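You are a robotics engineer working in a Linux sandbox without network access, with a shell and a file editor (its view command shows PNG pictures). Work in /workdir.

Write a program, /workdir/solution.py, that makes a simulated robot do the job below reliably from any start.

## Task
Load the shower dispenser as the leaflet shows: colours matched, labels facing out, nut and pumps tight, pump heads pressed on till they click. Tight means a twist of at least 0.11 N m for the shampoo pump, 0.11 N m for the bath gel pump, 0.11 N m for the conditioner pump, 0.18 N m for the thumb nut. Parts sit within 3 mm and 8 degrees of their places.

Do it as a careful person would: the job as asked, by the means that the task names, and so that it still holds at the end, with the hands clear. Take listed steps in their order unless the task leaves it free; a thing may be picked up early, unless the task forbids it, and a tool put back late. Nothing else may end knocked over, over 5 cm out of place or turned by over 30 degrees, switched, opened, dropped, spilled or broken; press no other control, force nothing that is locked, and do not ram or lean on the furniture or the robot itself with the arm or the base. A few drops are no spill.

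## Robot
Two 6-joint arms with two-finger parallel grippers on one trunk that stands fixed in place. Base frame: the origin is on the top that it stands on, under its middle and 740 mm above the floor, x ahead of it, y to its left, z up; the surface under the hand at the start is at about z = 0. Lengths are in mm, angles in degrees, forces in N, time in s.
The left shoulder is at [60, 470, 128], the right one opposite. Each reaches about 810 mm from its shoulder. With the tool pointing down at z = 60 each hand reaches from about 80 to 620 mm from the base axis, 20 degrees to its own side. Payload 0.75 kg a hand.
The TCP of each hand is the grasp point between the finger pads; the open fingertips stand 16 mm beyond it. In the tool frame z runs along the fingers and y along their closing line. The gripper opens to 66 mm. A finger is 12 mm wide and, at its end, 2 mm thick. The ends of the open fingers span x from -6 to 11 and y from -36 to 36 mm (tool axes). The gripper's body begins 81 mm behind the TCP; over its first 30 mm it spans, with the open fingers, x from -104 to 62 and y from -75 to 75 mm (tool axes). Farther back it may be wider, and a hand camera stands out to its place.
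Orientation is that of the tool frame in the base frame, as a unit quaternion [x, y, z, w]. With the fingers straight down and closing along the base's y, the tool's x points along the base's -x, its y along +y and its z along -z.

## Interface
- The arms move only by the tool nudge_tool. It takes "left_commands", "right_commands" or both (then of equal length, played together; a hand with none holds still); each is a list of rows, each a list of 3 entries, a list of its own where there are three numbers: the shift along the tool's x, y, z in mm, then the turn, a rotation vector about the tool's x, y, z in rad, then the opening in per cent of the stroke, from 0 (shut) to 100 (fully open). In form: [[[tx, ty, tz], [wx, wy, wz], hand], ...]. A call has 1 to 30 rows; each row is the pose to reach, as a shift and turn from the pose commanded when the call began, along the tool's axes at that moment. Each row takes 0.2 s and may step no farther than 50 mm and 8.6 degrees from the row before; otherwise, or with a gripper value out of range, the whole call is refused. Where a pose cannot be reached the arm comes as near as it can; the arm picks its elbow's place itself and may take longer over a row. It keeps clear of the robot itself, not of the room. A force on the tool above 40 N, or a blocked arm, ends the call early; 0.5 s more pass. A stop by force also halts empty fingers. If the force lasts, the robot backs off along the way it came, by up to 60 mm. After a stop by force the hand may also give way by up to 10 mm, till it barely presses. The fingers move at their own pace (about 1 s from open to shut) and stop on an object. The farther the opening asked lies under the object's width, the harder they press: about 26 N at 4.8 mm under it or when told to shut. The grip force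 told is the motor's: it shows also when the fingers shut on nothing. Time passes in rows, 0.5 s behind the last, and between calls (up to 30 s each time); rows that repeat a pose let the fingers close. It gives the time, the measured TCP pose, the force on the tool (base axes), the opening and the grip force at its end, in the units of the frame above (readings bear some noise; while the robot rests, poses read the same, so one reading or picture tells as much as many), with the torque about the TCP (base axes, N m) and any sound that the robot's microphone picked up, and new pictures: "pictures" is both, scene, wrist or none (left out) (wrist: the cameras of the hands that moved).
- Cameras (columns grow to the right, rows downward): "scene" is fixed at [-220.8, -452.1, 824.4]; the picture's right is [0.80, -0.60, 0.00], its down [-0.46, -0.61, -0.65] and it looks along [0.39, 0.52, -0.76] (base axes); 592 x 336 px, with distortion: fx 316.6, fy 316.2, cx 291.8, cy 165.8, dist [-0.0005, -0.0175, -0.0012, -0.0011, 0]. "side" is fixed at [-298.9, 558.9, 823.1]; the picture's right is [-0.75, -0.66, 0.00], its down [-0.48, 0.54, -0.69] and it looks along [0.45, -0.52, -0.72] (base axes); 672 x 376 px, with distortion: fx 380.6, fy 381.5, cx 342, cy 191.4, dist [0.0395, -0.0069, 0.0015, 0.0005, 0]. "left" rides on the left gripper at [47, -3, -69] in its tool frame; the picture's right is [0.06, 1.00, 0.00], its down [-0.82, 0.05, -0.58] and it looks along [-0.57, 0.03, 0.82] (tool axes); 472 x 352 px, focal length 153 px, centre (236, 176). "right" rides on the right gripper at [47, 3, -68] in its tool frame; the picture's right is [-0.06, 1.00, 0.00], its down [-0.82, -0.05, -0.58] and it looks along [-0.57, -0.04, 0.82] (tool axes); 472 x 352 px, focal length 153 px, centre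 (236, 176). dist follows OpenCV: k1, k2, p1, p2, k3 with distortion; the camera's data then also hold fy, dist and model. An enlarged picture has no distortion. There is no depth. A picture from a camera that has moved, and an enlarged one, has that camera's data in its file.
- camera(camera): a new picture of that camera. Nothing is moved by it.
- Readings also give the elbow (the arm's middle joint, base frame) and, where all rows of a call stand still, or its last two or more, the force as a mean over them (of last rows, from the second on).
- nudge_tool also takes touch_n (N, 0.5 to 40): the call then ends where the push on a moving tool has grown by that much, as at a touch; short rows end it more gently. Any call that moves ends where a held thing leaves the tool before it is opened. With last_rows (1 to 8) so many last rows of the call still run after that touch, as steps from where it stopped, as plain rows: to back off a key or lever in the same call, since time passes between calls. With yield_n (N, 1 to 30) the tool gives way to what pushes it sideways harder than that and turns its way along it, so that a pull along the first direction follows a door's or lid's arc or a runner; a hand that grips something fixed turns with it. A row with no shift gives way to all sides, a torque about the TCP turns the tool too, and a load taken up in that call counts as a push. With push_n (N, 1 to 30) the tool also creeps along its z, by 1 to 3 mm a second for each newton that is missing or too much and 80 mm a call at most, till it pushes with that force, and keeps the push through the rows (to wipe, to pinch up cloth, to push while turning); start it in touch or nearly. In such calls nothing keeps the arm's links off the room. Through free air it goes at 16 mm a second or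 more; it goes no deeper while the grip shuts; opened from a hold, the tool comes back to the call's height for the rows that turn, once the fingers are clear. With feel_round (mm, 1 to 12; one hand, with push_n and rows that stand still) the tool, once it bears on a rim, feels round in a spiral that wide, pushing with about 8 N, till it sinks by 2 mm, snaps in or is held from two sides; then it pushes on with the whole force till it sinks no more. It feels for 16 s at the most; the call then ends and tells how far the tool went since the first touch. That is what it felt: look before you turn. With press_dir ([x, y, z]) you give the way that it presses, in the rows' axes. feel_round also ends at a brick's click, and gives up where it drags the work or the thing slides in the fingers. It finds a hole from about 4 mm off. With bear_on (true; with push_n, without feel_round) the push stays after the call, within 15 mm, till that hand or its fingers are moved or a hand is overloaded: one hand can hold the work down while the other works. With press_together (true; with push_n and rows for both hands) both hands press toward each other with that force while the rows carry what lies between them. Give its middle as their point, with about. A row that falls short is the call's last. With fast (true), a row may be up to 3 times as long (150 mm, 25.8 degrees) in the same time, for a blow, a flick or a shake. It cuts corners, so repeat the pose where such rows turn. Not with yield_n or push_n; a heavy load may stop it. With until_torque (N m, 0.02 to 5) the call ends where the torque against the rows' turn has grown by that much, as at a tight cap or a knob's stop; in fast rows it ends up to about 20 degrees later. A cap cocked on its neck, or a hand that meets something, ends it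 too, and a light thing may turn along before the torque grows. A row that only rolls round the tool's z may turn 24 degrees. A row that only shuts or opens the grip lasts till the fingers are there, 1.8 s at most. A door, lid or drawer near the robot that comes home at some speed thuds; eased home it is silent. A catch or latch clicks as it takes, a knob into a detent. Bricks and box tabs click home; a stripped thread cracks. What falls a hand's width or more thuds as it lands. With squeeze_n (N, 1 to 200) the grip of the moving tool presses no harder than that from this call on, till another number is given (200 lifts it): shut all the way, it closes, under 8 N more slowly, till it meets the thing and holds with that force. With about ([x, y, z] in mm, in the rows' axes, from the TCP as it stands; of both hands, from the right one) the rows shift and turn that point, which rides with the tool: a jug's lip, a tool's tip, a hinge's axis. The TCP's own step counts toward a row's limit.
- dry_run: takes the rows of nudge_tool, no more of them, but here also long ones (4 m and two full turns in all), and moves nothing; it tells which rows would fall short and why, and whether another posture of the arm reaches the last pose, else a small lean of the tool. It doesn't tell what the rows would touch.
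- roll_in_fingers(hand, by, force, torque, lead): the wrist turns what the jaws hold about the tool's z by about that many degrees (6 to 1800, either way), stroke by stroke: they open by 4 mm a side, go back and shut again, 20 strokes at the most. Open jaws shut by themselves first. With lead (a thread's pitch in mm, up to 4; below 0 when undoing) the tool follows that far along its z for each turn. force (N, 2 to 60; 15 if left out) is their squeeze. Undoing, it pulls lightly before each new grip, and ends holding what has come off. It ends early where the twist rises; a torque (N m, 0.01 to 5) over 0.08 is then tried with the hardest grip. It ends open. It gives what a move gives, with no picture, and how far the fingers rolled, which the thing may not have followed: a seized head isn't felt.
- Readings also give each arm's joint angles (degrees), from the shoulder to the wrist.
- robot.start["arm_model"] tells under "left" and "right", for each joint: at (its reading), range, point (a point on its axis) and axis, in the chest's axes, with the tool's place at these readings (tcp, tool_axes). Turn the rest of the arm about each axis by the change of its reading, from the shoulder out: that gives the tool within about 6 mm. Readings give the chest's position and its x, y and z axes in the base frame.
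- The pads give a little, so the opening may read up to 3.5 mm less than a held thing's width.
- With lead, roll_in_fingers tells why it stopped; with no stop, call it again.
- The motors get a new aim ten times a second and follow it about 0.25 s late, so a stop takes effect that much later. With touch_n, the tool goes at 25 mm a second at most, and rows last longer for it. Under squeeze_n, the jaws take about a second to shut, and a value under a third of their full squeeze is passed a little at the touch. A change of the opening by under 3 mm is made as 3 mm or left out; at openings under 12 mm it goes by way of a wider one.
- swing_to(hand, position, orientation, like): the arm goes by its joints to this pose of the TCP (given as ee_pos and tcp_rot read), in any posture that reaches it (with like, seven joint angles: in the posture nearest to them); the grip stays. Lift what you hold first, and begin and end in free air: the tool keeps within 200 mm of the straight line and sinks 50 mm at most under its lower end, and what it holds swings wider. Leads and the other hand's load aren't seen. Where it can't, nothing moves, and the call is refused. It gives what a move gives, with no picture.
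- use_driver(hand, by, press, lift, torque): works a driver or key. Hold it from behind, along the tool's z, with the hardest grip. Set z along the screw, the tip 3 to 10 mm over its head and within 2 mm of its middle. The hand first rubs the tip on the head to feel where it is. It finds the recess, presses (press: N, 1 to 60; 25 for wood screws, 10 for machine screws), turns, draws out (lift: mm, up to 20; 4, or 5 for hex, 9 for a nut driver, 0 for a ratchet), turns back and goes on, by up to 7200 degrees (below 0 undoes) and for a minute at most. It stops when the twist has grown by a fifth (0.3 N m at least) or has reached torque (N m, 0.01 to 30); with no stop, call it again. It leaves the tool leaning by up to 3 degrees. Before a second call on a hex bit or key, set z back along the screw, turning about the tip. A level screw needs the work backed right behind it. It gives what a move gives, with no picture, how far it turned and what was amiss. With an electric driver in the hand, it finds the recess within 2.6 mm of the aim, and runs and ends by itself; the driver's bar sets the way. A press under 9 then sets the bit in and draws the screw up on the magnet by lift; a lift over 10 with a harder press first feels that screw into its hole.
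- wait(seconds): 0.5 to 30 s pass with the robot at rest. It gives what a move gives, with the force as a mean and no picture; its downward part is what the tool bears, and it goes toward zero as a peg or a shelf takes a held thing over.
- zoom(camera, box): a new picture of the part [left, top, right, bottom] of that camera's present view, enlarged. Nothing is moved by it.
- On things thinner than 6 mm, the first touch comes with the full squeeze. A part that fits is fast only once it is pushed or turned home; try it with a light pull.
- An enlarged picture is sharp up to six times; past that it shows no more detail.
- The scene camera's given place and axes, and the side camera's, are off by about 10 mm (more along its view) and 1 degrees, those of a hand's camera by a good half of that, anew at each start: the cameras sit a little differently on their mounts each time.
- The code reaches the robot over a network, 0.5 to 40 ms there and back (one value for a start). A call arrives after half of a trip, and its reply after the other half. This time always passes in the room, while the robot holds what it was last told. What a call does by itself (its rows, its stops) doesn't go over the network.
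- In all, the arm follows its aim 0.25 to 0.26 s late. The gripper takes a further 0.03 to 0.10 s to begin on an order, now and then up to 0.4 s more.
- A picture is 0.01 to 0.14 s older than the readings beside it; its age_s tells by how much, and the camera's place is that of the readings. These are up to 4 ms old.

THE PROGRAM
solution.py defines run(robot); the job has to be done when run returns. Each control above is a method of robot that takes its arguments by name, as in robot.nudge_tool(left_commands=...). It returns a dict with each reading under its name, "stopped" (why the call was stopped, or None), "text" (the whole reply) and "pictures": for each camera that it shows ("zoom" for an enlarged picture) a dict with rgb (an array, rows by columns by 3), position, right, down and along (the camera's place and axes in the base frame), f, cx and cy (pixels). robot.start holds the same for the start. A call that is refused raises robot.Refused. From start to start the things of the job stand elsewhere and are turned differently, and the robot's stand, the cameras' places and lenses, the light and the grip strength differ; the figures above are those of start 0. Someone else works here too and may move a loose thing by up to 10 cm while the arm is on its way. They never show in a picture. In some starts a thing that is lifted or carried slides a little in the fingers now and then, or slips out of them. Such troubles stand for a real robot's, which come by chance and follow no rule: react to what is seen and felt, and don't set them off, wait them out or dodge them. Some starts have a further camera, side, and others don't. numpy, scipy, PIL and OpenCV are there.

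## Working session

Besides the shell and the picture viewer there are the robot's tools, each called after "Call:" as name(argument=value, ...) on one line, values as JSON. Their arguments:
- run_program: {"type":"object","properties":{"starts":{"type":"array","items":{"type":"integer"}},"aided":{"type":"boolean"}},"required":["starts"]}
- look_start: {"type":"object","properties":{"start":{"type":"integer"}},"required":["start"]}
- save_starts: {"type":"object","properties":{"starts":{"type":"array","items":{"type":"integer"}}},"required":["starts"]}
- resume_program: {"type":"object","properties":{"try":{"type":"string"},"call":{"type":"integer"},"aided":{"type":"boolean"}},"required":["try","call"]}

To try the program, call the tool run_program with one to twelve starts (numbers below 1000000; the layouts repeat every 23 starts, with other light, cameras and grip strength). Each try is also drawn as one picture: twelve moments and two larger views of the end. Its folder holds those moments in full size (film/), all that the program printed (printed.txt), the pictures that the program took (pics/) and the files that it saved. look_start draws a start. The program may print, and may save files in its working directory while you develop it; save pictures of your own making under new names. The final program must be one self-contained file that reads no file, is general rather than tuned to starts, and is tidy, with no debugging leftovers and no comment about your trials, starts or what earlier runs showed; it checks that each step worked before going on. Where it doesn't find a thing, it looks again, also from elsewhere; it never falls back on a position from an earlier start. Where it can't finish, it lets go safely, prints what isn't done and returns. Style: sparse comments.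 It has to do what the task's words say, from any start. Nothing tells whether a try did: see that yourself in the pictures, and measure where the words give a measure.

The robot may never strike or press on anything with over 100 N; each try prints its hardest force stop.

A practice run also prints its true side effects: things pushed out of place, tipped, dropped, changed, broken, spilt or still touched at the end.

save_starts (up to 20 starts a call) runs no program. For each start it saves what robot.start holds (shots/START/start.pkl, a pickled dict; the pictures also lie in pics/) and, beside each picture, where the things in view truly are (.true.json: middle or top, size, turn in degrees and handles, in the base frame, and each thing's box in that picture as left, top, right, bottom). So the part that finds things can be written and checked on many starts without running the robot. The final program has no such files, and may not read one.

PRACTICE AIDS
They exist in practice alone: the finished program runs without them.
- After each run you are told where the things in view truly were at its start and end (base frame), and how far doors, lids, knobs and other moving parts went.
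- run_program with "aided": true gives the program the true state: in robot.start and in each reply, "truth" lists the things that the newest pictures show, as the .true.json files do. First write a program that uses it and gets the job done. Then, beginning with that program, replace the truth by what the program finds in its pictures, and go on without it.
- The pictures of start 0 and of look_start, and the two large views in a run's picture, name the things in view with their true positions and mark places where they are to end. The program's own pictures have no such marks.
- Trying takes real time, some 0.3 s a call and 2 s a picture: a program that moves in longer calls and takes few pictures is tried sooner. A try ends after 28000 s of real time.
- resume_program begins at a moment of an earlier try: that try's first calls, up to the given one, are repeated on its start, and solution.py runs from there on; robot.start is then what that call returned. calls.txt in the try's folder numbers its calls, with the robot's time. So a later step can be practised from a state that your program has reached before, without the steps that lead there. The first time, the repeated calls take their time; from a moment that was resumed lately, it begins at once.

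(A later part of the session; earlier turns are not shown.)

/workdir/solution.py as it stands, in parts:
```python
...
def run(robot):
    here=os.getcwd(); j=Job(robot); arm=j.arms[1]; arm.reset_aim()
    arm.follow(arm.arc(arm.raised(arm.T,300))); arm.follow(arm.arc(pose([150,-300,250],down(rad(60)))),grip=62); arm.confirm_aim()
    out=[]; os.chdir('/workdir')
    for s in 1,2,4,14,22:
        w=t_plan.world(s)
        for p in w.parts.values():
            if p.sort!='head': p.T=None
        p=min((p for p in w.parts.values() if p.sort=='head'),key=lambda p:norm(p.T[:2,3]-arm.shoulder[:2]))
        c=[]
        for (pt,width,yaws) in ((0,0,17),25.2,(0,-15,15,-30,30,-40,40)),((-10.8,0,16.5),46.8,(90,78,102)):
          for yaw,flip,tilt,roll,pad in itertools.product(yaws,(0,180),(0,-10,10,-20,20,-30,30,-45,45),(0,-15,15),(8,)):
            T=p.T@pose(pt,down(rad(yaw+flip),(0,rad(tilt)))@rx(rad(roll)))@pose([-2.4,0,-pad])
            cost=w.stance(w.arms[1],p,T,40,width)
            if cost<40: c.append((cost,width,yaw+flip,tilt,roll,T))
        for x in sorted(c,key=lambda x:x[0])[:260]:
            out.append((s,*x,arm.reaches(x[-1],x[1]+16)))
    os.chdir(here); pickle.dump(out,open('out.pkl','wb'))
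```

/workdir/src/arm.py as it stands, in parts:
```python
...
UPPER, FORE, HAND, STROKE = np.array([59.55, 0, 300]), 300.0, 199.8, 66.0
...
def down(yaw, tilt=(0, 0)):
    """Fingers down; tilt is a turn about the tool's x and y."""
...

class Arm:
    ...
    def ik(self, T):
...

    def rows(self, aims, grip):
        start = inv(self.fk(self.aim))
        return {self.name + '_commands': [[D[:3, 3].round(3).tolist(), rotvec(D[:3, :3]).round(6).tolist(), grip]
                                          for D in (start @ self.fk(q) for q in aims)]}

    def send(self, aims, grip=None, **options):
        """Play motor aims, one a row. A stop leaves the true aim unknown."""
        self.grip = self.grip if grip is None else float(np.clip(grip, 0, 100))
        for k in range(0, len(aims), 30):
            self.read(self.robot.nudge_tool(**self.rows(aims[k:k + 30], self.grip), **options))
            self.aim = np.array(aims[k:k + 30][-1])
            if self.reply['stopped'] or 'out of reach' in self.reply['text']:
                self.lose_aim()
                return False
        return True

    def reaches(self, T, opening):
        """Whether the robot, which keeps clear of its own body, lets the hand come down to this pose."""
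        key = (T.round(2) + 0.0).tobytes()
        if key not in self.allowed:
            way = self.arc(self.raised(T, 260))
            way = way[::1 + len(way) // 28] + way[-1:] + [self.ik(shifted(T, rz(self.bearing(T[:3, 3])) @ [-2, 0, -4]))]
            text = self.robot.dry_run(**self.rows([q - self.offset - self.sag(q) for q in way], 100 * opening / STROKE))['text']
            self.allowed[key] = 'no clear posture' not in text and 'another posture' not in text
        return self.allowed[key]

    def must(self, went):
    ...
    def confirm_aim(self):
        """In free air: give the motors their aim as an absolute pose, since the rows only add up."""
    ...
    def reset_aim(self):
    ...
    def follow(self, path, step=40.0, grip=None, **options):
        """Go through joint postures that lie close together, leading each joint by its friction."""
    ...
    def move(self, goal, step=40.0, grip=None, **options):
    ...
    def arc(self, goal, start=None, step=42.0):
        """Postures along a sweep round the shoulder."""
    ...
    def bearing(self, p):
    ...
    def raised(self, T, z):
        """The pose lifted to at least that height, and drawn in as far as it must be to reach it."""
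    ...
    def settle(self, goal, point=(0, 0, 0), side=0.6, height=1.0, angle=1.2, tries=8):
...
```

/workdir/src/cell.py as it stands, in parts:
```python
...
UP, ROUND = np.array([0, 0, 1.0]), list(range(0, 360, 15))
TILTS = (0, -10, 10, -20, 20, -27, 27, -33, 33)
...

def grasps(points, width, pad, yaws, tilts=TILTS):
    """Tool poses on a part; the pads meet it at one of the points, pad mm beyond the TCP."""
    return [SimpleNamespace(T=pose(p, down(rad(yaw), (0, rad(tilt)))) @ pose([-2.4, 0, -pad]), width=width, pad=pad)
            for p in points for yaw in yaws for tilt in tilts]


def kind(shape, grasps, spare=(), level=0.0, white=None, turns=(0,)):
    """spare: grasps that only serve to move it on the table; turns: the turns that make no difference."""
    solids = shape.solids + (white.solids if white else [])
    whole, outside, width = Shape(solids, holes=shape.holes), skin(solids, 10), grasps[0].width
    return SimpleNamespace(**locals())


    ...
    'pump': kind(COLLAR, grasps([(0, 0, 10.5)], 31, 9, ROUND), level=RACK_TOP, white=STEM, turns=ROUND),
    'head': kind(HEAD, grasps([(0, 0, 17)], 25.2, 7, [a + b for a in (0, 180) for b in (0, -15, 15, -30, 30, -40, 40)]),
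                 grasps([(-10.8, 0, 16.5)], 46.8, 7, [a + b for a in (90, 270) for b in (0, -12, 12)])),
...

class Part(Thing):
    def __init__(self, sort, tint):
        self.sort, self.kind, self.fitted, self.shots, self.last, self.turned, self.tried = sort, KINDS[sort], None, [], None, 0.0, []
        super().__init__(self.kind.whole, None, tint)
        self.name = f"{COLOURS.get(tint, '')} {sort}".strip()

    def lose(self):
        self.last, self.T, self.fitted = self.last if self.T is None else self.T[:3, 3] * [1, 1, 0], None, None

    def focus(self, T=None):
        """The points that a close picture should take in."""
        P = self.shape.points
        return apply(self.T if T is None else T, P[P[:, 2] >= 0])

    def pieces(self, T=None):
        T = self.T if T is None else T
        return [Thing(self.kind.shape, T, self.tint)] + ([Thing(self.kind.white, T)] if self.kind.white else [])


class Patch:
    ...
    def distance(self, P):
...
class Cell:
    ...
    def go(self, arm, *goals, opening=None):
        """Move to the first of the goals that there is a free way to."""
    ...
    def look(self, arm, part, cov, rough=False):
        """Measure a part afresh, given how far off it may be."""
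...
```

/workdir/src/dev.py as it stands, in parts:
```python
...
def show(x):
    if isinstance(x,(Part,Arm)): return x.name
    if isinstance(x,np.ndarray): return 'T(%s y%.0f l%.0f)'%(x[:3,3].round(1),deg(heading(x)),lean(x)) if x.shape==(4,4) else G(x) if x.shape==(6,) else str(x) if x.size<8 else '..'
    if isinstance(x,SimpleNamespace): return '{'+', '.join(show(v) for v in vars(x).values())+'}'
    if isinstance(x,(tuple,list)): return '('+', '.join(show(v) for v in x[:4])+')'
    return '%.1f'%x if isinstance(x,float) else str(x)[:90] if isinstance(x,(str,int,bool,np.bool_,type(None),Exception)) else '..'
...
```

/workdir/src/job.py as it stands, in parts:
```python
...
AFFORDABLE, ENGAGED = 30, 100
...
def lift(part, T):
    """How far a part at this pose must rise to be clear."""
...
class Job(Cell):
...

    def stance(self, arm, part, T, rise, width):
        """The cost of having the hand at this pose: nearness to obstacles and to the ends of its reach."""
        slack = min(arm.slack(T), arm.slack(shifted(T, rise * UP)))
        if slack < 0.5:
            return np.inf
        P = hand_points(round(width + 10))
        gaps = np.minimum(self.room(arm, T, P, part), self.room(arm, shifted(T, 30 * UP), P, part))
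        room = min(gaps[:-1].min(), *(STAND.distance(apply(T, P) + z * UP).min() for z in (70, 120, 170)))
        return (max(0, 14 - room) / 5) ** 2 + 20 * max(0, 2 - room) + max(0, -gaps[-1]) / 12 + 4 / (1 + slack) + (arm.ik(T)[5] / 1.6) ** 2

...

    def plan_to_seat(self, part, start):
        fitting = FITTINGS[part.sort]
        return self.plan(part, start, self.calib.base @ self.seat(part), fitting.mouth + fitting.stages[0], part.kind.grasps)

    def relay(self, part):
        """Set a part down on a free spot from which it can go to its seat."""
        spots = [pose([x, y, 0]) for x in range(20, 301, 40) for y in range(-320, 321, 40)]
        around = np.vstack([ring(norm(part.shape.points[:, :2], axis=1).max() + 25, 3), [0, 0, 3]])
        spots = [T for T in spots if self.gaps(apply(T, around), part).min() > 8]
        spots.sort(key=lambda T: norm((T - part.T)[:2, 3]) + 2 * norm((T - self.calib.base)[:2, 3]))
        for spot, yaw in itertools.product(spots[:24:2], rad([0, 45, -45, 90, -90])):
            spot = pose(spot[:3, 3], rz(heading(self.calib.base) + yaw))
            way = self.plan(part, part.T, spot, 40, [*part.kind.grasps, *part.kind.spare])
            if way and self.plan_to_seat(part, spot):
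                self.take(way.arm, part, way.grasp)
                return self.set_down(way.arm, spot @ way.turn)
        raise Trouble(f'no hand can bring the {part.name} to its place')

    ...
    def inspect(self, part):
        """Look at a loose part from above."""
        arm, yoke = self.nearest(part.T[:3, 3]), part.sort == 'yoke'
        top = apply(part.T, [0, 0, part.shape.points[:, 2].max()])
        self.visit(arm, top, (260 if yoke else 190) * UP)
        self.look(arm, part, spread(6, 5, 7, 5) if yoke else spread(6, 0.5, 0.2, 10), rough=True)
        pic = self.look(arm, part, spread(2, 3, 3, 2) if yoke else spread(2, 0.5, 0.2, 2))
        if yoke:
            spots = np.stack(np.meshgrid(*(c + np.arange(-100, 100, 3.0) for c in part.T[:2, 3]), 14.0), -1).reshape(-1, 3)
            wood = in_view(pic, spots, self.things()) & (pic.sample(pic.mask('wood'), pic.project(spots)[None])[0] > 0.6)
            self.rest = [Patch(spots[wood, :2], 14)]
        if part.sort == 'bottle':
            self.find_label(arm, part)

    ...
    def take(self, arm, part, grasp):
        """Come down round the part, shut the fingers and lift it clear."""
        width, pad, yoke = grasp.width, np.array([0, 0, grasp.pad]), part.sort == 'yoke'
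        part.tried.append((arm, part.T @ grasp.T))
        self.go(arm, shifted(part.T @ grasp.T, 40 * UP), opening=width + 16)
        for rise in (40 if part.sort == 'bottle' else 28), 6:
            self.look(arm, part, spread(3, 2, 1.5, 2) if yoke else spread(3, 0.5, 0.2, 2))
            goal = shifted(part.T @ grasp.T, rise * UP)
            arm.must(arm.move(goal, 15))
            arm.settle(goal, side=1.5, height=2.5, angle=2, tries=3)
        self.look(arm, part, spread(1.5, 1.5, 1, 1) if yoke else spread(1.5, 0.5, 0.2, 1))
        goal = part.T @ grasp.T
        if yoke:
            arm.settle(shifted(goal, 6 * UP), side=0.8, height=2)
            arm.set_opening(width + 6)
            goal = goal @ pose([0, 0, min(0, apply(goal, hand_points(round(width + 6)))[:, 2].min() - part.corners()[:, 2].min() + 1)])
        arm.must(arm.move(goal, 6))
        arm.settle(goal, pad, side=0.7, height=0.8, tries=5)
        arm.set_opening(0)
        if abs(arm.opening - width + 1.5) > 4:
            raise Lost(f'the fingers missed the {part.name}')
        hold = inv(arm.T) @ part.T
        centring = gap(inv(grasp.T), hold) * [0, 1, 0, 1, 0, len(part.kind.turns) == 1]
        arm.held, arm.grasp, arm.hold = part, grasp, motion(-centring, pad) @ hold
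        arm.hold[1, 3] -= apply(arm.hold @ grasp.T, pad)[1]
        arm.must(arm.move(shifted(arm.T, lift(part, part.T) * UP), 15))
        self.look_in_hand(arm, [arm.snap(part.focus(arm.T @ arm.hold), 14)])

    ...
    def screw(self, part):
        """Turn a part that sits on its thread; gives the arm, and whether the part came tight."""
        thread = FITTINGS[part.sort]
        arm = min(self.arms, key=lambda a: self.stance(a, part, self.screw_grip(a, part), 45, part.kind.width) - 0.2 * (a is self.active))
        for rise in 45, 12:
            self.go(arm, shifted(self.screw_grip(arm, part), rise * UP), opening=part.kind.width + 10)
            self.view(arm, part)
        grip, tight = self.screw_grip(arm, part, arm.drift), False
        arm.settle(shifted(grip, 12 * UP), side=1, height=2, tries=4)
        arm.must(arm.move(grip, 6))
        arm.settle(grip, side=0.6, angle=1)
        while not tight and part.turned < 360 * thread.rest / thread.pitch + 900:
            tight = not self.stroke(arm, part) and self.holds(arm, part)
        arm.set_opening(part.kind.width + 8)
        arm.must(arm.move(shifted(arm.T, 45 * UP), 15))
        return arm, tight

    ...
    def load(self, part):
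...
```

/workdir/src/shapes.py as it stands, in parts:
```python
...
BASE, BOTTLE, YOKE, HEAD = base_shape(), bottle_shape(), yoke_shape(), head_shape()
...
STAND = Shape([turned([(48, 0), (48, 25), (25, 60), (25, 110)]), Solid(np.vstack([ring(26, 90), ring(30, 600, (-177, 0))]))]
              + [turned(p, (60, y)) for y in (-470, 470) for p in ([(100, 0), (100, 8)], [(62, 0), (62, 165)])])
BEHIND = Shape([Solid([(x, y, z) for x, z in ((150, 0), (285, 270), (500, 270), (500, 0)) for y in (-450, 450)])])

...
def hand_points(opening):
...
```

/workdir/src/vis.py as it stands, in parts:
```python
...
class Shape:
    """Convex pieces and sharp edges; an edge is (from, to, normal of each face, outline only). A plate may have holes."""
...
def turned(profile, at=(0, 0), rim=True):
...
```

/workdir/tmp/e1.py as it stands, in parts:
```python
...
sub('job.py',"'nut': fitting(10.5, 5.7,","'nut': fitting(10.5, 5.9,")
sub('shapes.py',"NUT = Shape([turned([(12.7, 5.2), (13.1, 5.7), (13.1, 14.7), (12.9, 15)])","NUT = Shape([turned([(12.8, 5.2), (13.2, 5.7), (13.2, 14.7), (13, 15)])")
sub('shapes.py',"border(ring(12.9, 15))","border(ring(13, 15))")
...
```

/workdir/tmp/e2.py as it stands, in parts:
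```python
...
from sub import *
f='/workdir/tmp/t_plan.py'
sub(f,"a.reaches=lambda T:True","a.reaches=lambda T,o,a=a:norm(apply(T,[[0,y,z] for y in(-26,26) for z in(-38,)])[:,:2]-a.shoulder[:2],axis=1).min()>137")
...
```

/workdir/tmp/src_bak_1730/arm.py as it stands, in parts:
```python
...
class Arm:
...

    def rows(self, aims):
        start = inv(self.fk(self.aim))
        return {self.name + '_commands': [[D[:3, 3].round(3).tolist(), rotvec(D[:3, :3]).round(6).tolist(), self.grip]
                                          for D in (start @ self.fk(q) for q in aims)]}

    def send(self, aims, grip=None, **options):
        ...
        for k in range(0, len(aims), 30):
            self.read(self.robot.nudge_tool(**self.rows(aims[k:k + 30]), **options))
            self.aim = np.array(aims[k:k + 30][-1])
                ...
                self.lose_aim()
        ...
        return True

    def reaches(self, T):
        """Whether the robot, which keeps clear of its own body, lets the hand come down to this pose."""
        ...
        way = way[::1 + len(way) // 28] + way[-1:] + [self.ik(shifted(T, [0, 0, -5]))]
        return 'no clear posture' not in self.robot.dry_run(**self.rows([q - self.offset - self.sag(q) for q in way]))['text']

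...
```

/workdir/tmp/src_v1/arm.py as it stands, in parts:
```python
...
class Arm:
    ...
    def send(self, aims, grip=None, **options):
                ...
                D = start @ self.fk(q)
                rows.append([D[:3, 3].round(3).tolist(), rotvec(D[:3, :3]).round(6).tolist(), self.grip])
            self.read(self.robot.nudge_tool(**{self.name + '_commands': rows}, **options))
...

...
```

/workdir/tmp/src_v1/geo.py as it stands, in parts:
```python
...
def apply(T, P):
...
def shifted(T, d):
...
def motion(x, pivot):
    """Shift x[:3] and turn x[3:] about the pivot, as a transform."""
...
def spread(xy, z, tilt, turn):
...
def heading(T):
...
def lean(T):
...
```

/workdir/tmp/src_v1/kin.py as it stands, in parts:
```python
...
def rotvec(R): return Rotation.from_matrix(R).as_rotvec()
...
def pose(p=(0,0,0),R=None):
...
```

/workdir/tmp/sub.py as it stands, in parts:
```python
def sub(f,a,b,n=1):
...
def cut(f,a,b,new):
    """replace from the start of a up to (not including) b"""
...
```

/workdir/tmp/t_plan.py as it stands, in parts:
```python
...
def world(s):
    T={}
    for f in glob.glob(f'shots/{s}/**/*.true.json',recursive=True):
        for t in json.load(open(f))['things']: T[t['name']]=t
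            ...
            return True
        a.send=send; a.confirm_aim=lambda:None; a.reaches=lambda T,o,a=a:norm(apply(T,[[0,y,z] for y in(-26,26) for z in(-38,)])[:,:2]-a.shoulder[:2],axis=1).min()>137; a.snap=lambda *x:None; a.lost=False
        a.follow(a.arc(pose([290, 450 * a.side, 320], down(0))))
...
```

Call:
run_program(starts=[4], aided=true)

```text
start 4: the program crashed; ended at 4 s after 4 calls; force stops 0; side effects: none; picture: runs/032_start4/film.png
truly, at the start (base frame, mm): square shampoo bottle middle [302.0, 197.0, 63.0], turned -95.0 degrees; square bath gel bottle middle [179.0, 120.0, 63.0], turned -82.0 degrees; square conditioner bottle middle [215.0, 323.0, 63.0], turned -94.0 degrees; locking yoke middle [63.0, 221.0, 17.0], turned -64.0 degrees; thumb nut middle [60.0, -104.0, 8.0], turned -63.0 degrees; shampoo pump middle [220.0, -382.0, 79.0], turned -90.0 degrees; bath gel pump middle [220.0, -258.0, 79.0], turned -90.0 degrees; conditioner pump middle [220.0, -320.0, 79.0], turned -90.0 degrees; shampoo pump head middle [91.0, -293.0, 11.0], turned -69.0 degrees; bath gel pump head middle [5.0, -343.0, 11.0], turned -61.0 degrees; conditioner pump head middle [125.0, -193.0, 11.0], turned -118.0 degrees; leaflet middle [457.0, -84.0, 133.0], turned -75.0 degrees
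truly, at the end (base frame, mm): square shampoo bottle middle [302.0, 197.0, 63.0], turned -95.0 degrees; square bath gel bottle middle [179.0, 120.0, 63.0], turned -82.0 degrees; square conditioner bottle middle [215.0, 323.0, 63.0], turned -94.0 degrees; locking yoke middle [63.0, 221.0, 17.0], turned -64.0 degrees; thumb nut middle [60.0, -104.0, 8.0], turned -63.0 degrees; shampoo pump middle [220.0, -382.0, 79.0], turned -90.0 degrees; bath gel pump middle [220.0, -258.0, 79.0], turned -90.0 degrees; conditioner pump middle [220.0, -320.0, 79.0], turned -90.0 degrees; shampoo pump head middle [91.0, -293.0, 11.0], turned -69.0 degrees; bath gel pump head middle [5.0, -343.0, 11.0], turned -61.0 degrees; conditioner pump head middle [125.0, -193.0, 11.0], turned -118.0 degrees; leaflet middle [457.0, -84.0, 133.0], turned -75.0 degrees
Traceback (most recent call last):
  File "solution.py", line 21, in run
    out.append((s,*x,arm.reaches(x[-1],x[1]+16)))
                     ~~~~~~~~~~~^^^^^^^^^^^^^^^
  File "/workdir/src/arm.py", line 118, in reaches
    text = self.robot.dry_run(**self.rows([q - self.offset - self.sag(q) for q in way], 100 * opening / STROKE))['text']
           ~~~~~~~~~~~~~~~~~~^^^^^^^^^^^^^^^^^^^^^^^^^^^^^^^^^^^^^^^^^^^^^^^^^^^^^^^^^^^^^^^^^^^^^^^^^^^^^^^^^^^
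FileNotFoundError: [Errno 2] No such file or directory: '.link/new'
```

```bash
cd /workdir; python - <<'EOF'
import pickle,itertools
out=pickle.load(open('runs/032_start4/out.pkl','rb'))
for s,g in itertools.groupby(out,lambda o:o[0]):
    g=list(g); print(s,len(g),'ok',sum(o[-1] for o in g))
    print('   ',' '.join('#%d:%.0f(w%.0f y%d t%d r%d)'%(i,*o[1:6]) for i,o in enumerate(g) if o[-1])[:1100])
EOF
```

```text
Traceback (most recent call last):
  File "<stdin>", line 2, in <module>
FileNotFoundError: [Errno 2] No such file or directory: 'runs/032_start4/out.pkl'
```

```bash
cd /workdir; sed -i "s#f'shots/#f'/workdir/shots/#g" tmp/t_plan.py; sed -i "s#; os.chdir('/workdir')##" solution.py
```

```text
(no output)
```

Call:
run_program(starts=[4], aided=true)

```text
start 4: the program ran to its end; ended at 29 s after 760 calls; force stops 0; side effects: none; picture: runs/033_start4/film.png
truly, at the start (base frame, mm): square shampoo bottle middle [302.0, 197.0, 63.0], turned -95.0 degrees; square bath gel bottle middle [179.0, 120.0, 63.0], turned -82.0 degrees; square conditioner bottle middle [215.0, 323.0, 63.0], turned -94.0 degrees; locking yoke middle [63.0, 221.0, 17.0], turned -64.0 degrees; thumb nut middle [60.0, -104.0, 8.0], turned -63.0 degrees; shampoo pump middle [220.0, -382.0, 79.0], turned -90.0 degrees; bath gel pump middle [220.0, -258.0, 79.0], turned -90.0 degrees; conditioner pump middle [220.0, -320.0, 79.0], turned -90.0 degrees; shampoo pump head middle [91.0, -293.0, 11.0], turned -69.0 degrees; bath gel pump head middle [5.0, -343.0, 11.0], turned -61.0 degrees; conditioner pump head middle [125.0, -193.0, 11.0], turned -118.0 degrees; leaflet middle [457.0, -84.0, 133.0], turned -75.0 degrees
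truly, at the end (base frame, mm): square shampoo bottle middle [302.0, 197.0, 63.0], turned -95.0 degrees; square bath gel bottle middle [179.0, 120.0, 63.0], turned -82.0 degrees; square conditioner bottle middle [215.0, 323.0, 63.0], turned -94.0 degrees; locking yoke middle [63.0, 221.0, 17.0], turned -64.0 degrees; thumb nut middle [60.0, -104.0, 8.0], turned -63.0 degrees; shampoo pump middle [220.0, -382.0, 79.0], turned -90.0 degrees; bath gel pump middle [220.0, -258.0, 79.0], turned -90.0 degrees; conditioner pump middle [220.0, -320.0, 79.0], turned -90.0 degrees; shampoo pump head middle [91.0, -293.0, 11.0], turned -69.0 degrees; bath gel pump head middle [5.0, -343.0, 11.0], turned -61.0 degrees; conditioner pump head middle [125.0, -193.0, 11.0], turned -118.0 degrees; leaflet middle [457.0, -84.0, 133.0], turned -75.0 degrees
```

```bash
cd /workdir; python - <<'EOF'
import pickle,itertools
out=pickle.load(open('runs/033_start4/out.pkl','rb'))
for s,g in itertools.groupby(out,lambda o:o[0]):
    g=list(g); print(s,len(g),'ok',sum(o[-1] for o in g))
    print('   ',' '.join('#%d:%.0f(w%.0f y%d t%d r%d)'%(i,*o[1:6]) for i,o in enumerate(g) if o[-1])[:1100])
EOF
```

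```text
1 67 ok 0
    
2 137 ok 16
    #1:0(w47 y78 t30 r0) #2:0(w47 y78 t20 r0) #3:0(w47 y78 t20 r15) #4:0(w47 y78 t10 r0) #6:0(w47 y78 t30 r15) #7:0(w47 y78 t10 r15) #9:0(w47 y90 t20 r0) #11:1(w47 y90 t30 r0) #13:1(w47 y90 t20 r-15) #15:1(w47 y90 t30 r-15) #33:2(w47 y78 t10 r-15) #51:3(w47 y282 t-30 r15) #75:4(w47 y270 t-30 r15) #95:4(w47 y78 t20 r-15) #127:10(w47 y258 t-30 r15) #132:25(w47 y78 t30 r-15)
4 260 ok 44
    #6:0(w47 y90 t30 r0) #8:0(w47 y78 t30 r0) #10:0(w47 y102 t30 r0) #12:0(w47 y102 t30 r15) #13:0(w47 y78 t30 r-15) #14:0(w47 y90 t30 r15) #15:0(w47 y90 t20 r0) #16:0(w47 y90 t30 r-15) #17:0(w47 y78 t20 r0) #19:0(w47 y78 t30 r15) #21:0(w25 y40 t30 r-15) #22:0(w47 y102 t20 r0) #23:0(w25 y40 t30 r0) #25:0(w47 y102 t30 r-15) #29:0(w47 y102 t20 r15) #31:0(w47 y78 t20 r-15) #32:0(w47 y90 t20 r15) #33:0(w25 y30 t30 r0) #35:0(w47 y90 t10 r0) #36:0(w47 y78 t10 r0) #37:0(w47 y90 t20 r-15) #41:0(w47 y78 t20 r15) #43:0(w25 y40 t20 r0) #44:0(w47 y102 t10 r0) #45:0(w25 y40 t30 r15) #47:0(w47 y102 t20 r-15) #51:0(w47 y102 t10 r15) #53:0(w25 y30 t30 r15) #54:0(w47 y78 t10 r-15) #56:0(w47 y90 t10 r15) #63:0(w47 y90 t10 r-15) #65:0(w25 y40 t45 r0) #66:0(w47 y78 t10 r15) #69:0(w25 y40 t20 r15) #77:0(w47 y102 t10 r-15) #81:0(w25 y30 t20 r15) #86:0(w47 y90 t0 r15) #199:3(w25 y-40 t-30 r15) #219:3(w25 y-30 t-45 r15) #221:3(w47 y282 t-20 r15) #234:3(w47 y282 t-30 r15) #245:4(w47 y270 t-30 r15) #249:4(w25 y210 t-45 r0) #258:5(w47 y270 t-20 r15)
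14 144 ok 21
    #1:0(w47 y78 t30 r0) #2:0(w47 y90 t30 r0) #5:0(w47 y78 t30 r15) #6:0(w47 y78 t20 r0) #7:0(w47 y90 t20 r0) #9:0(w47 y78 t20 r15) #10:0(w47 y78 t10 r0) #12:0(w47 y78 t10 r15) #13:0(w47 y102 t30 r-15) #14:0(w47 y90 t20 r15) #16:0(w47 y102 t20 r-15) #19:1(w47 y90 t20 r-15) #21:1(w47 y90 t30 r15) #22:1(w47 y90 t30 r-15) #37:2(w47 y78 t10 r-15) #67:3(w47 y282 t-30 r15) #100:4(w47 y270 t-30 r15) #102:4(w47 y78 t20 r-15) #116:5(w47 y282 t-20 r15) #137:10(w47 y258 t-30 r15) #139:27(w47 y78 t30 r-15)
22 148 ok 7
    #0:0(w47 y78 t20 r0) #1:0(w47 y78 t30 r0) #2:0(w47 y78 t20 r-15) #4:0(w47 y78 t30 r-15) #11:1(w47 y78 t20 r15) #29:3(w25 y40 t20 r15) #61:4(w47 y258 t-30 r15)
```

```bash
cd /workdir; cat > solution.py <<'EOF'
import sys,os; sys.path[:0]=['/workdir/src','/workdir/tmp']
from job import *
def run(robot):
    j=Job(robot); arm=j.arms[1]; arm.reset_aim()
    arm.follow(arm.arc(arm.raised(arm.T,300))); arm.follow(arm.arc(pose([150,-300,250],down(rad(60)))),grip=62); arm.confirm_aim()
    f=open('out.txt','w')
    def ok(b,r,z,rel,tilt,op):
        T=pose(arm.shoulder*[1,1,0]+rz(rad(b))@[r,0,z],down(rad(b+rel),(0,rad(tilt))))
        way=arm.arc(shifted(T,rz(rad(b))@[80,0,120])); way=way[::1+len(way)//10]+way[-1:]+[arm.ik(T)]
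        t=robot.dry_run(**arm.rows(way,op/.66))['text']
        return 'every row' in t
    for rel,tilt,op in (0,30,0),(0,30,41),(0,30,64),(0,0,41),(90,0,41),(90,0,0),(45,20,41),(-45,20,41),(-45,0,41),(160,-20,41),(135,-20,41),(0,50,0),(45,50,0):
        print('rel %4d tilt %3d op %2d'%(rel,tilt,op),end=' | ',file=f)
        for b in 54,90:
            for z in 16,24,32,45,70:
                lo,hi=70,198
                for _ in range(6):
                    m=(lo+hi)/2
                    lo,hi=(lo,m) if ok(b,m,z,rel,tilt,op) else (m,hi)
                print('%4d'%hi,end='',file=f)
            print(' |',end='',file=f)
        print(file=f,flush=True)
EOF
```

```text
(no output)
```

Call:
run_program(starts=[4], aided=true)

```text
start 4: the program ran to its end; ended at 19 s after 784 calls; force stops 0; side effects: none; picture: runs/034_start4/film.png
truly, at the start (base frame, mm): square shampoo bottle middle [302.0, 197.0, 63.0], turned -95.0 degrees; square bath gel bottle middle [179.0, 120.0, 63.0], turned -82.0 degrees; square conditioner bottle middle [215.0, 323.0, 63.0], turned -94.0 degrees; locking yoke middle [63.0, 221.0, 17.0], turned -64.0 degrees; thumb nut middle [60.0, -104.0, 8.0], turned -63.0 degrees; shampoo pump middle [220.0, -382.0, 79.0], turned -90.0 degrees; bath gel pump middle [220.0, -258.0, 79.0], turned -90.0 degrees; conditioner pump middle [220.0, -320.0, 79.0], turned -90.0 degrees; shampoo pump head middle [91.0, -293.0, 11.0], turned -69.0 degrees; bath gel pump head middle [5.0, -343.0, 11.0], turned -61.0 degrees; conditioner pump head middle [125.0, -193.0, 11.0], turned -118.0 degrees; leaflet middle [457.0, -84.0, 133.0], turned -75.0 degrees
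truly, at the end (base frame, mm): square shampoo bottle middle [302.0, 197.0, 63.0], turned -95.0 degrees; square bath gel bottle middle [179.0, 120.0, 63.0], turned -82.0 degrees; square conditioner bottle middle [215.0, 323.0, 63.0], turned -94.0 degrees; locking yoke middle [63.0, 221.0, 17.0], turned -64.0 degrees; thumb nut middle [60.0, -104.0, 8.0], turned -63.0 degrees; shampoo pump middle [220.0, -382.0, 79.0], turned -90.0 degrees; bath gel pump middle [220.0, -258.0, 79.0], turned -90.0 degrees; conditioner pump middle [220.0, -320.0, 79.0], turned -90.0 degrees; shampoo pump head middle [91.0, -293.0, 11.0], turned -69.0 degrees; bath gel pump head middle [5.0, -343.0, 11.0], turned -61.0 degrees; conditioner pump head middle [125.0, -193.0, 11.0], turned -118.0 degrees; leaflet middle [457.0, -84.0, 133.0], turned -75.0 degrees
```

```bash
cd /workdir; cat runs/034_start4/out.txt
```

```text
rel    0 tilt  30 op  0 |  120 122 126 130 130 | 118 120 124 128 128 |
rel    0 tilt  30 op 41 |  120 122 126 130 130 | 118 120 124 128 128 |
rel    0 tilt  30 op 64 |  120 122 126 130 130 | 118 120 124 128 128 |
rel    0 tilt   0 op 41 |  144 144 144 134 130 | 160 136 136 132 124 |
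rel   90 tilt   0 op 41 |  160 160 160 158 146 | 158 158 158 156 146 |
rel   90 tilt   0 op  0 |  160 160 160 158 146 | 158 158 158 156 146 |
rel   45 tilt  20 op 41 |  142 142 142 138 138 | 148 148 148 144 138 |
rel  -45 tilt  20 op 41 |  154 154 152 148 144 | 134 134 134 132 132 |
rel  -45 tilt   0 op 41 |  170 170 170 162 150 | 154 154 154 148 140 |
rel  160 tilt -20 op 41 |  136 136 136 136 134 | 198 198 198 198 198 |
rel  135 tilt -20 op 41 |  150 150 150 148 140 | 138 138 136 134 132 |
rel    0 tilt  50 op  0 |  122 126 130 134 134 | 118 124 128 130 130 |
rel   45 tilt  50 op  0 |  132 136 140 144 144 | 132 134 136 136 136 |
```

```bash
cd /workdir; cat tmp/hand1.py; ls runs | tr '\n' ' '; cat src/devvis.py
```

```text
import sys,pickle; sys.path[:0]=['src','.']
from devvis import *
from tile import tile
L=pickle.load(open('runs/010_start0/log.pkl','rb')); out=[]
for i,axis in((9,0),(19,1)):
    n,k,r,note=L[i]; pic=Picture(r['pictures']['zoom']); T=note['T']
    # rectify onto the tool's xz or yz plane
    s=4.0; a=np.arange(-120,120,1/s); z=np.arange(-215,30,1/s); A,Z=np.meshgrid(a,z)
    P=np.stack([A*(axis==0),A*(axis==1),Z],-1); uv=pic.project(apply(T,P))
    im=np.ascontiguousarray((255*(pic.sample(pic.rgb,uv)[...,::-1]/255.)**0.5).astype(np.uint8))
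    for x in range(-120,120,20): cv2.line(im,(int((x+120)*s),0),(int((x+120)*s),im.shape[0]),(0,255,255),1); cv2.putText(im,str(x),(int((x+120)*s)+2,12),0,.4,(0,0,255),1)
    for x in range(-200,30,20): cv2.line(im,(0,int((x+215)*s)),(im.shape[1],int((x+215)*s)),(0,255,255),1); cv2.putText(im,str(x),(2,int((x+215)*s)-2),0,.4,(0,0,255),1)
    out.append(im); print(apply(inv(T),pic.eye))
tile(out,'tmp/a.png',2,0.85)
003_start1 004_start1 005_start10 006_start0 007_start0 008_start0 008_start1 008_start9 009_start0 009_start22 009_start4 010_start0 011_start1 011_start10 011_start11 011_start18 011_start21 011_start22 011_start3 011_start5 012_start4 013_start0 013_start4 014_start4 015_start4 016_start4 017_start4 018_start4 019_start4 020_start4 021_start4 022_start0 022_start1 022_start10 022_start22 023_start22 024_start22 025_start22 026_start10 027_start0 027_start10 027_start14 027_start22 027_start3 027_start7 028_start0 028_start10 028_start14 028_start3 029_start11 029_start2 029_start5 029_start9 030_start1 030_start4 030_start6 030_start7 031_start4 032_start4 033_start4 034_start4 from vis import *
def draw(pic,things,others=(),scale=2,col=(0,0,255)):
    im=cv2.resize(np.clip(pic.rgb[...,::-1]*1.15,0,255).astype(np.uint8),None,fx=scale,fy=scale,interpolation=cv2.INTER_CUBIC)
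    for t in things:
        P,n,outer=outline(t,pic,[o for o in things if o is not t]+list(others),3.0)
        for (u,v),o in zip(pic.project(P),outer):
            cv2.circle(im,(int(((u+.5)*scale-.5)*16),int(((v+.5)*scale-.5)*16)),10,(255,255,0) if o else col,-1,cv2.LINE_AA,4)
    return im
def shape_fit(make,params,views,free,iters=4,others=lambda v:(),verbose=True):
    """views: list of [pics, T, tint, cov]; adjusts params and each T."""
    params=dict(params)
    for it in range(iters):
        sh=make(params); H=np.eye(len(free))*0.05; g=np.zeros(len(free))
        alt=[make({**params,k:params[k]+0.2}) for k in free]
        for v in views:
            pics,T,tint,cov=v[:4]; oth=others(v)
            f=fit([Thing(sh,T,tint)],pics,cov,others=oth,width=2.0); v[1]=T=f.move@T
            if f.share<0.4: continue
            rows=[]
            for pic in pics:
                P,n,outer=outline(Thing(sh,T,tint),pic,oth)
                if not len(P): continue
                uv=pic.project(P); J=np.einsum('nk,nkj->nj',n,pixel_rates(pic,P,T[:3,3]))
                off,w=edge_peaks(pic,uv,n,outer,tint,6)
                cols=[]
                from scipy.spatial import cKDTree
                for a in alt:
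                    P2,n2,_=outline(Thing(a,T,tint),pic,(),0.7); uv2=pic.project(P2)
                    d,i=cKDTree(np.c_[uv2,n2*6]).query(np.c_[uv,n*6])
                    cols.append(np.where(d<3,((uv2[i]-uv)*n2[i]).sum(1),0)/0.2)
                rows.append((np.c_[np.array(cols).T,J],off,w))
            J,off,w=(np.concatenate(x) for x in zip(*rows))
            w=w*np.exp(-.5*(off/(2.0 if it<iters-2 else 1.2))**2); w=w/(w.sum(1,keepdims=True)+.08)
            A=(J.T*w.sum(1))@J; b=J.T@(w*off).sum(1); n=len(free)
            K=np.linalg.inv(A[n:,n:]+np.linalg.inv(cov)*1)
            H+=A[:n,:n]-A[:n,n:]@K@A[n:,:n]; g+=b[:n]-A[:n,n:]@K@b[n:]
        d=np.linalg.solve(H,g)
        for k,x in zip(free,d): params[k]=round(params[k]+float(np.clip(x*1.2,-1,1)),2)
        if verbose: print(it,{k:params[k] for k in free},flush=True)
    if verbose: print('sd',dict(zip(free,np.sqrt(np.diag(np.linalg.inv(H))).round(2).tolist())))
    return params
```

View /workdir/tmp/h.png

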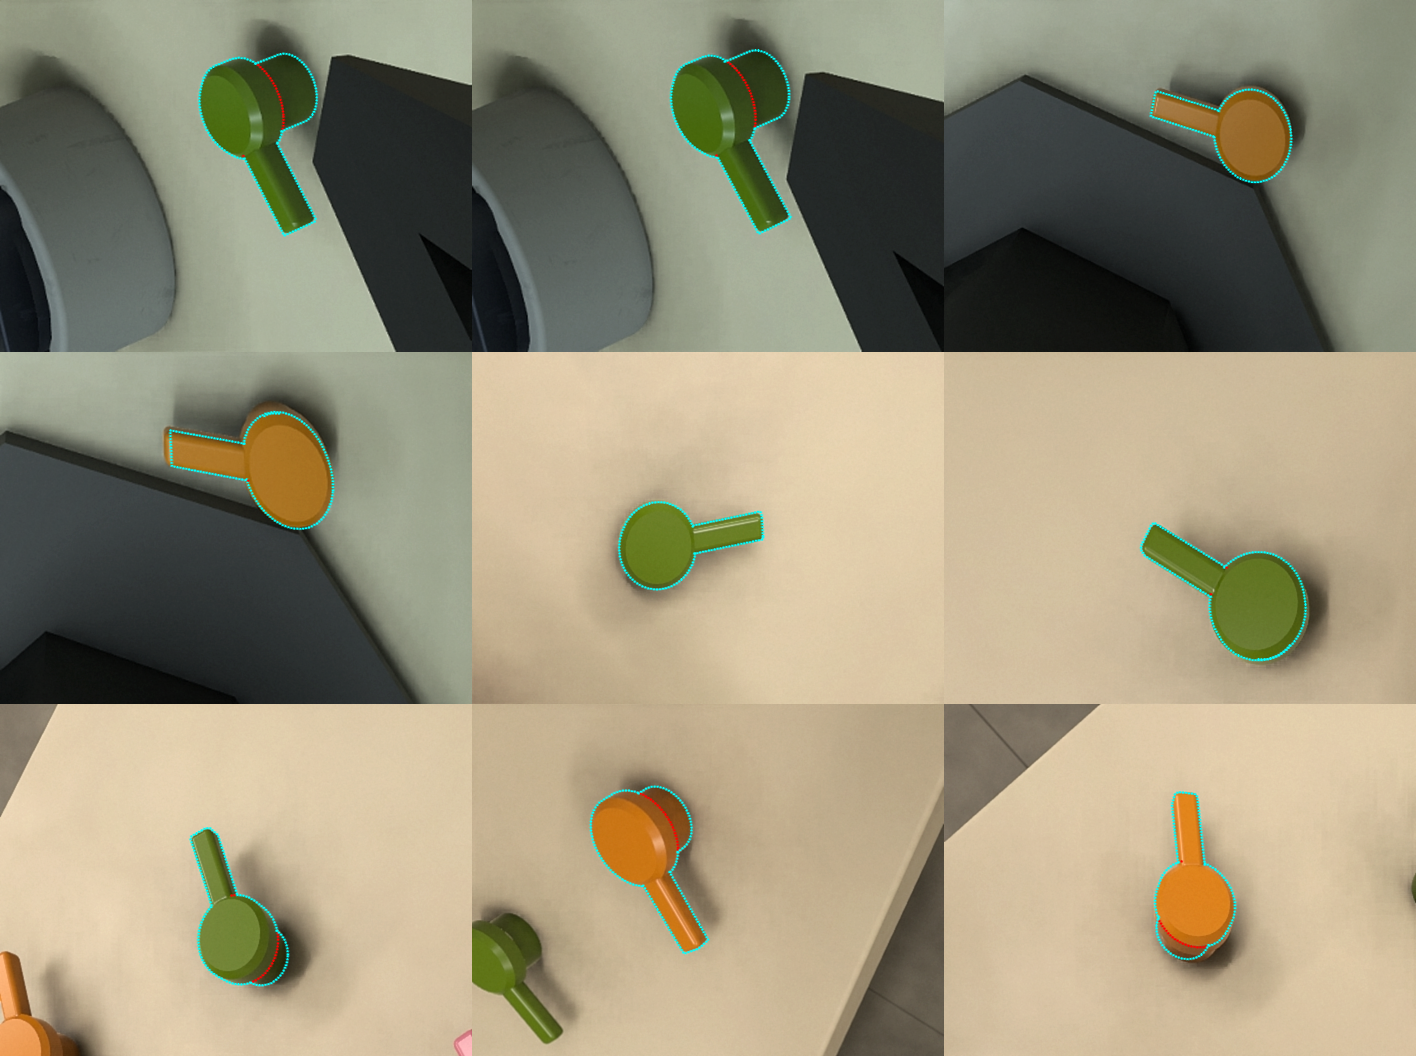

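```bash
cd /workdir; python tmp/hand1.py
```

```text
[  3.33244473 341.08580008 -92.22097186]
[-342.51742768   -1.35190199  -89.09928279]
```

View /workdir/tmp/a.png

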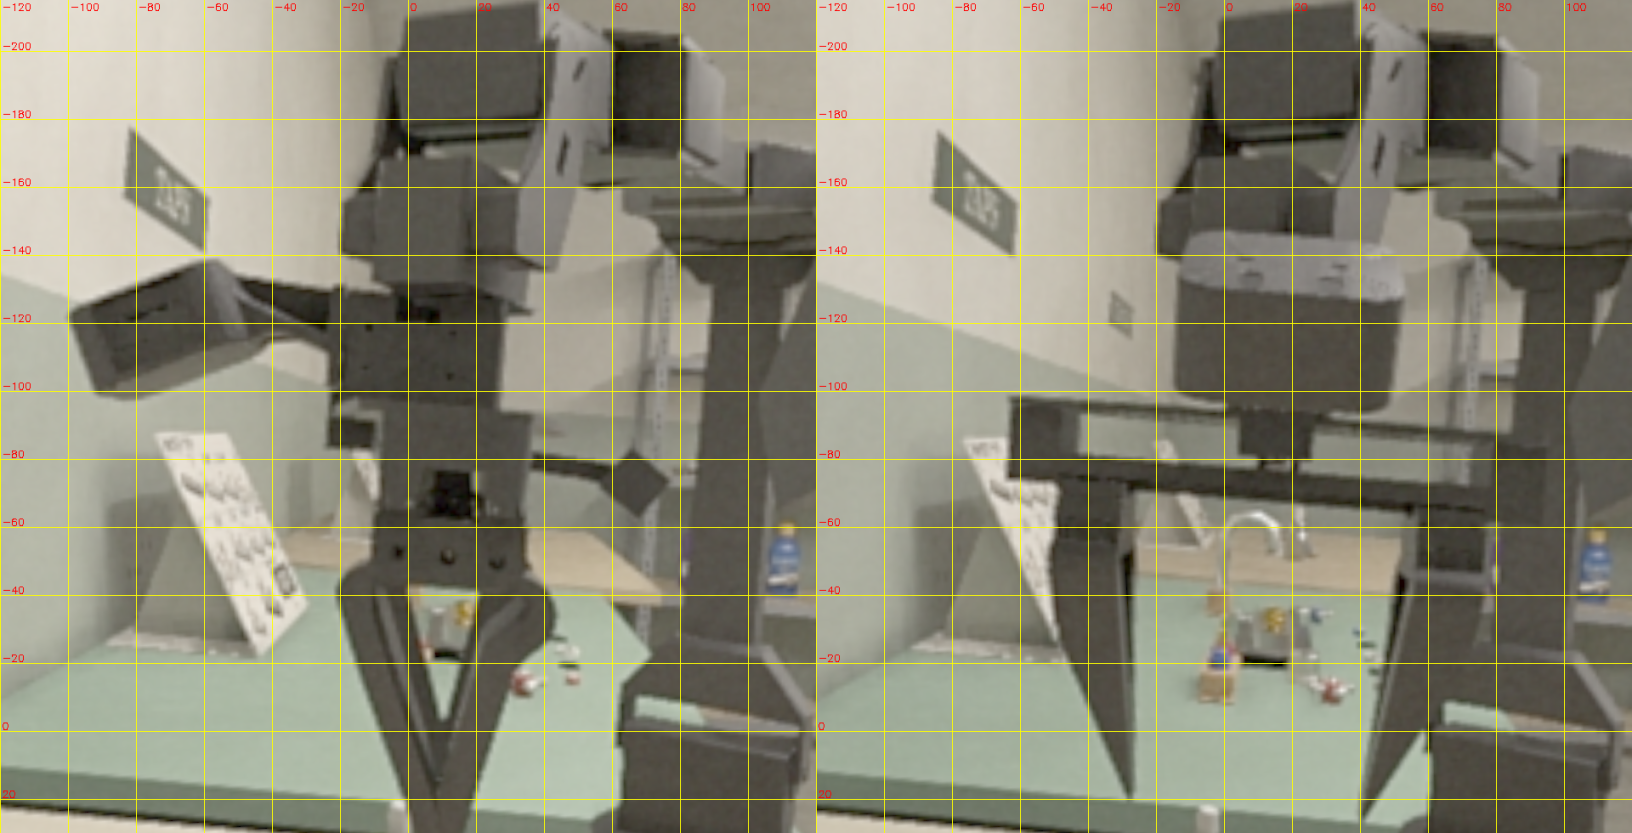

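```bash
cd /workdir; cat > tmp/e3.py <<'EOF'
import sys; sys.path.insert(0,'/workdir/tmp')
from sub import *
cut('cell.py','def grasps(points','def kind(','''def grasps(points, width, pad, yaws, tilts=TILTS, skews=((0, 0),)):
    """Tool poses on a part; the pads meet it at one of the points, pad mm beyond the TCP.

    With a skew (mm, degrees) the hand comes off-centre and rolled, and the fingers draw the part in as they shut."""
    return [SimpleNamespace(T=pose(p, down(rad(yaw), (0, rad(tilt)))) @ pose([-2.4, 0, -pad]), width=width, pad=pad,
                            skew=motion(np.array([0, aside, 0, rad(roll), 0, 0]), pad * UP), opening=min(STROKE, width + 16 + 2 * abs(aside)),
                            cost=(abs(aside) + abs(roll)) / 6 + max(0, pad - 9) / 2)
            for p, yaw, tilt, (aside, roll) in itertools.product(points, yaws, tilts, skews)]


def both_ways(*yaws):
    return [yaw + flip for yaw in yaws for flip in (0, 180)]


''')
cut('cell.py',"    'head': kind(HEAD","}\n\n\nclass Part","""    'head': kind(HEAD, grasps([(0, 0, 17)], 25.2, 7, both_ways(0, -15, 15, -30, 30)), [
        *grasps([(0, 0, 17)], 25.2, 9, both_ways(-30, 30, -42, 42), TILTS[:7], ((0, 0), (8, 12), (-8, -12), (14, 20), (-14, -20))),
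        *(g for pad in (8, 12) for g in grasps([(-10.8, 0, 16.5)], 46.8, pad, both_ways(90, 78, 102), TILTS, ((0, 0), (0, 15), (0, -15))))]),
""")
sub('shapes.py',"BEHIND =","SHUNNED = Shape([turned([(106, 0), (106, 10), (84, 60), (84, 125), (72, 165)], (60, y)) for y in (-470, 470)])\nBEHIND =")
cut('job.py','''    def stance(self''','''    def plan_to_seat(self''','''    def stance(self, arm, part, T, rise, opening):
        """The cost of having the hand at this pose: nearness to obstacles, to the arm's foot and to the ends of its reach."""
        slack, P = min(arm.slack(T), arm.slack(shifted(T, rise * UP))), hand_points(round(opening))
        foot = SHUNNED.distance(apply(T, P)).min()
        if slack < 0.5 or foot < -10:
            return np.inf
        gaps = np.minimum(self.room(arm, T, P, part), self.room(arm, shifted(T, 30 * UP), P, part))
        room = min(gaps[:-1].min(), *(STAND.distance(apply(T, P) + z * UP).min() for z in (70, 120, 170)))
        return ((max(0, 14 - room) / 5) ** 2 + 20 * max(0, 2 - room) + max(0, -gaps[-1]) / 12 + max(0, 15 - foot) / 3
                + 4 / (1 + slack) + (arm.ik(T)[5] / 1.6) ** 2)

    def plan(self, part, start, goal, rise, grasps, costs):
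        """The cheapest way from one pose of a part to another: its arm, grasp and turn about the part's axis."""
        turns = [pose(R=rz(rad(a))) for a in part.kind.turns]

        def key(arm, T):
            return arm.name, (T.round(2) + 0.0).tobytes()

        def stance(arm, T, rise):
            if key(arm, T) not in costs:
                costs[key(arm, T)] = ((180 - lean(T)) / 20) ** 2 + self.stance(arm, part, T, rise, grasp.opening - 6)
            return costs[key(arm, T)]

        while True:
            best = SimpleNamespace(cost=AFFORDABLE, arm=None)
            for arm, grasp in itertools.product(self.arms, grasps):
                T = start @ grasp.T @ grasp.skew
                cost = grasp.cost + stance(arm, T, lift(part, start))
                if cost < best.cost:
                    cost += sum(3 for a, old in part.tried if a is arm and norm(gap(old, T) / np.repeat([20, 0.3], 3)) < 1)
                for turn in turns if cost < best.cost else ():
                    total = cost + stance(arm, goal @ turn @ grasp.T, rise)
                    if total < best.cost:
                        best = SimpleNamespace(cost=total, arm=arm, grasp=grasp, turn=turn, ends=(T, goal @ turn @ grasp.T))
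            if best.arm is None:
                return None
            barred = next((T for T in best.ends if not best.arm.reaches(T)), None)
            if barred is None:
                return best
            costs[key(best.arm, barred)] = np.inf

''')
sub('job.py',"fitting.stages[0], part.kind.grasps)","fitting.stages[0], part.kind.grasps, {})")
sub('job.py',"[*part.kind.grasps, *part.kind.spare])","[*part.kind.grasps, *part.kind.spare], costs)")
sub('job.py',"        spots = [pose([x, y, 0]) for x in range(20, 301, 40) for y in range(-320, 321, 40)]","        spots, costs = [pose([x, y, 0]) for x in range(20, 301, 40) for y in range(-320, 321, 40)], {}")
sub('job.py',"45, part.kind.width)","45, part.kind.width + 10)")
cut('job.py','''        width, pad, yoke = grasp.width''','''        if yoke:
            arm.settle''','''        width, pad, yoke, approach = grasp.width, grasp.pad * UP, part.sort == 'yoke', grasp.T @ grasp.skew
        part.tried.append((arm, part.T @ approach))
        self.go(arm, shifted(part.T @ approach, 40 * UP), opening=grasp.opening)
        for rise in (40 if part.sort == 'bottle' else 28), 6:
            self.look(arm, part, spread(3, 2, 1.5, 2) if yoke else spread(3, 0.5, 0.2, 2))
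            goal = shifted(part.T @ approach, rise * UP)
            arm.must(arm.move(goal, 15))
            arm.settle(goal, side=1.5, height=2.5, angle=2, tries=3)
        self.look(arm, part, spread(1.5, 1.5, 1, 1) if yoke else spread(1.5, 0.5, 0.2, 1))
        goal = part.T @ approach
''')
sub('arm.py',"def reaches(self, T, opening):","def reaches(self, T):")
sub('arm.py',"for q in way], 100 * opening / STROKE))","for q in way]))")
sub('arm.py',"def rows(self, aims, grip):","def rows(self, aims):")
sub('arm.py',".round(6).tolist(), grip]",".round(6).tolist(), self.grip]")
sub('arm.py',"self.rows(aims[k:k + 30], self.grip)","self.rows(aims[k:k + 30])")
sub('/workdir/tmp/t_plan.py',"lambda T,o,a=a:norm(apply(T,[[0,y,z] for y in(-26,26) for z in(-38,)])[:,:2]-a.shoulder[:2],axis=1).min()>137","lambda T:SHUNNED.distance(apply(T,hand_points(41))).min()>3")
sub('dev.py',"for v in vars(x).values())","for v in list(vars(x).values())[:4])")
EOF
python tmp/e3.py; cat > solution.py <<'EOF'
import sys,os; sys.path[:0]=['/workdir/src','/workdir/tmp']
import pickle
from job import *
import t_plan
def run(robot):
    j=Job(robot); arm=j.arms[1]; arm.reset_aim()
    arm.follow(arm.arc(arm.raised(arm.T,300))); arm.follow(arm.arc(pose([150,-300,250],down(rad(60)))),grip=62); arm.confirm_aim()
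    out=[]
    for s in 1,2,4,14,22:
      for dr in 0,-7:
        w=t_plan.world(s)
        for p in w.parts.values():
            if p.sort!='head': p.T=None
        p=min((p for p in w.parts.values() if p.sort=='head'),key=lambda p:norm(p.T[:2,3]-arm.shoulder[:2]))
        c=[]
        for g in [*p.kind.grasps,*p.kind.spare]:
            T=p.T@g.T@g.skew
            cost=w.stance(w.arms[1],p,T,40,g.opening-6)+g.cost+((180-lean(T))/20)**2
            if cost<30: c.append((cost,g.width,deg(heading(g.T)),180-lean(g.T),deg(rotvec(g.skew[:3,:3])[0]),g.pad,SHUNNED.distance(apply(T,hand_points(round(g.opening-6)))).min(),T))
        for x in sorted(c,key=lambda x:x[0])[:60]:
            out.append(((s,dr),*x,arm.reaches(shifted(x[-1],rz(arm.bearing(x[-1][:3,3]))@[dr,0,0]))))
    pickle.dump(out,open('out.pkl','wb'))
EOF
```

```text
(no output)
```

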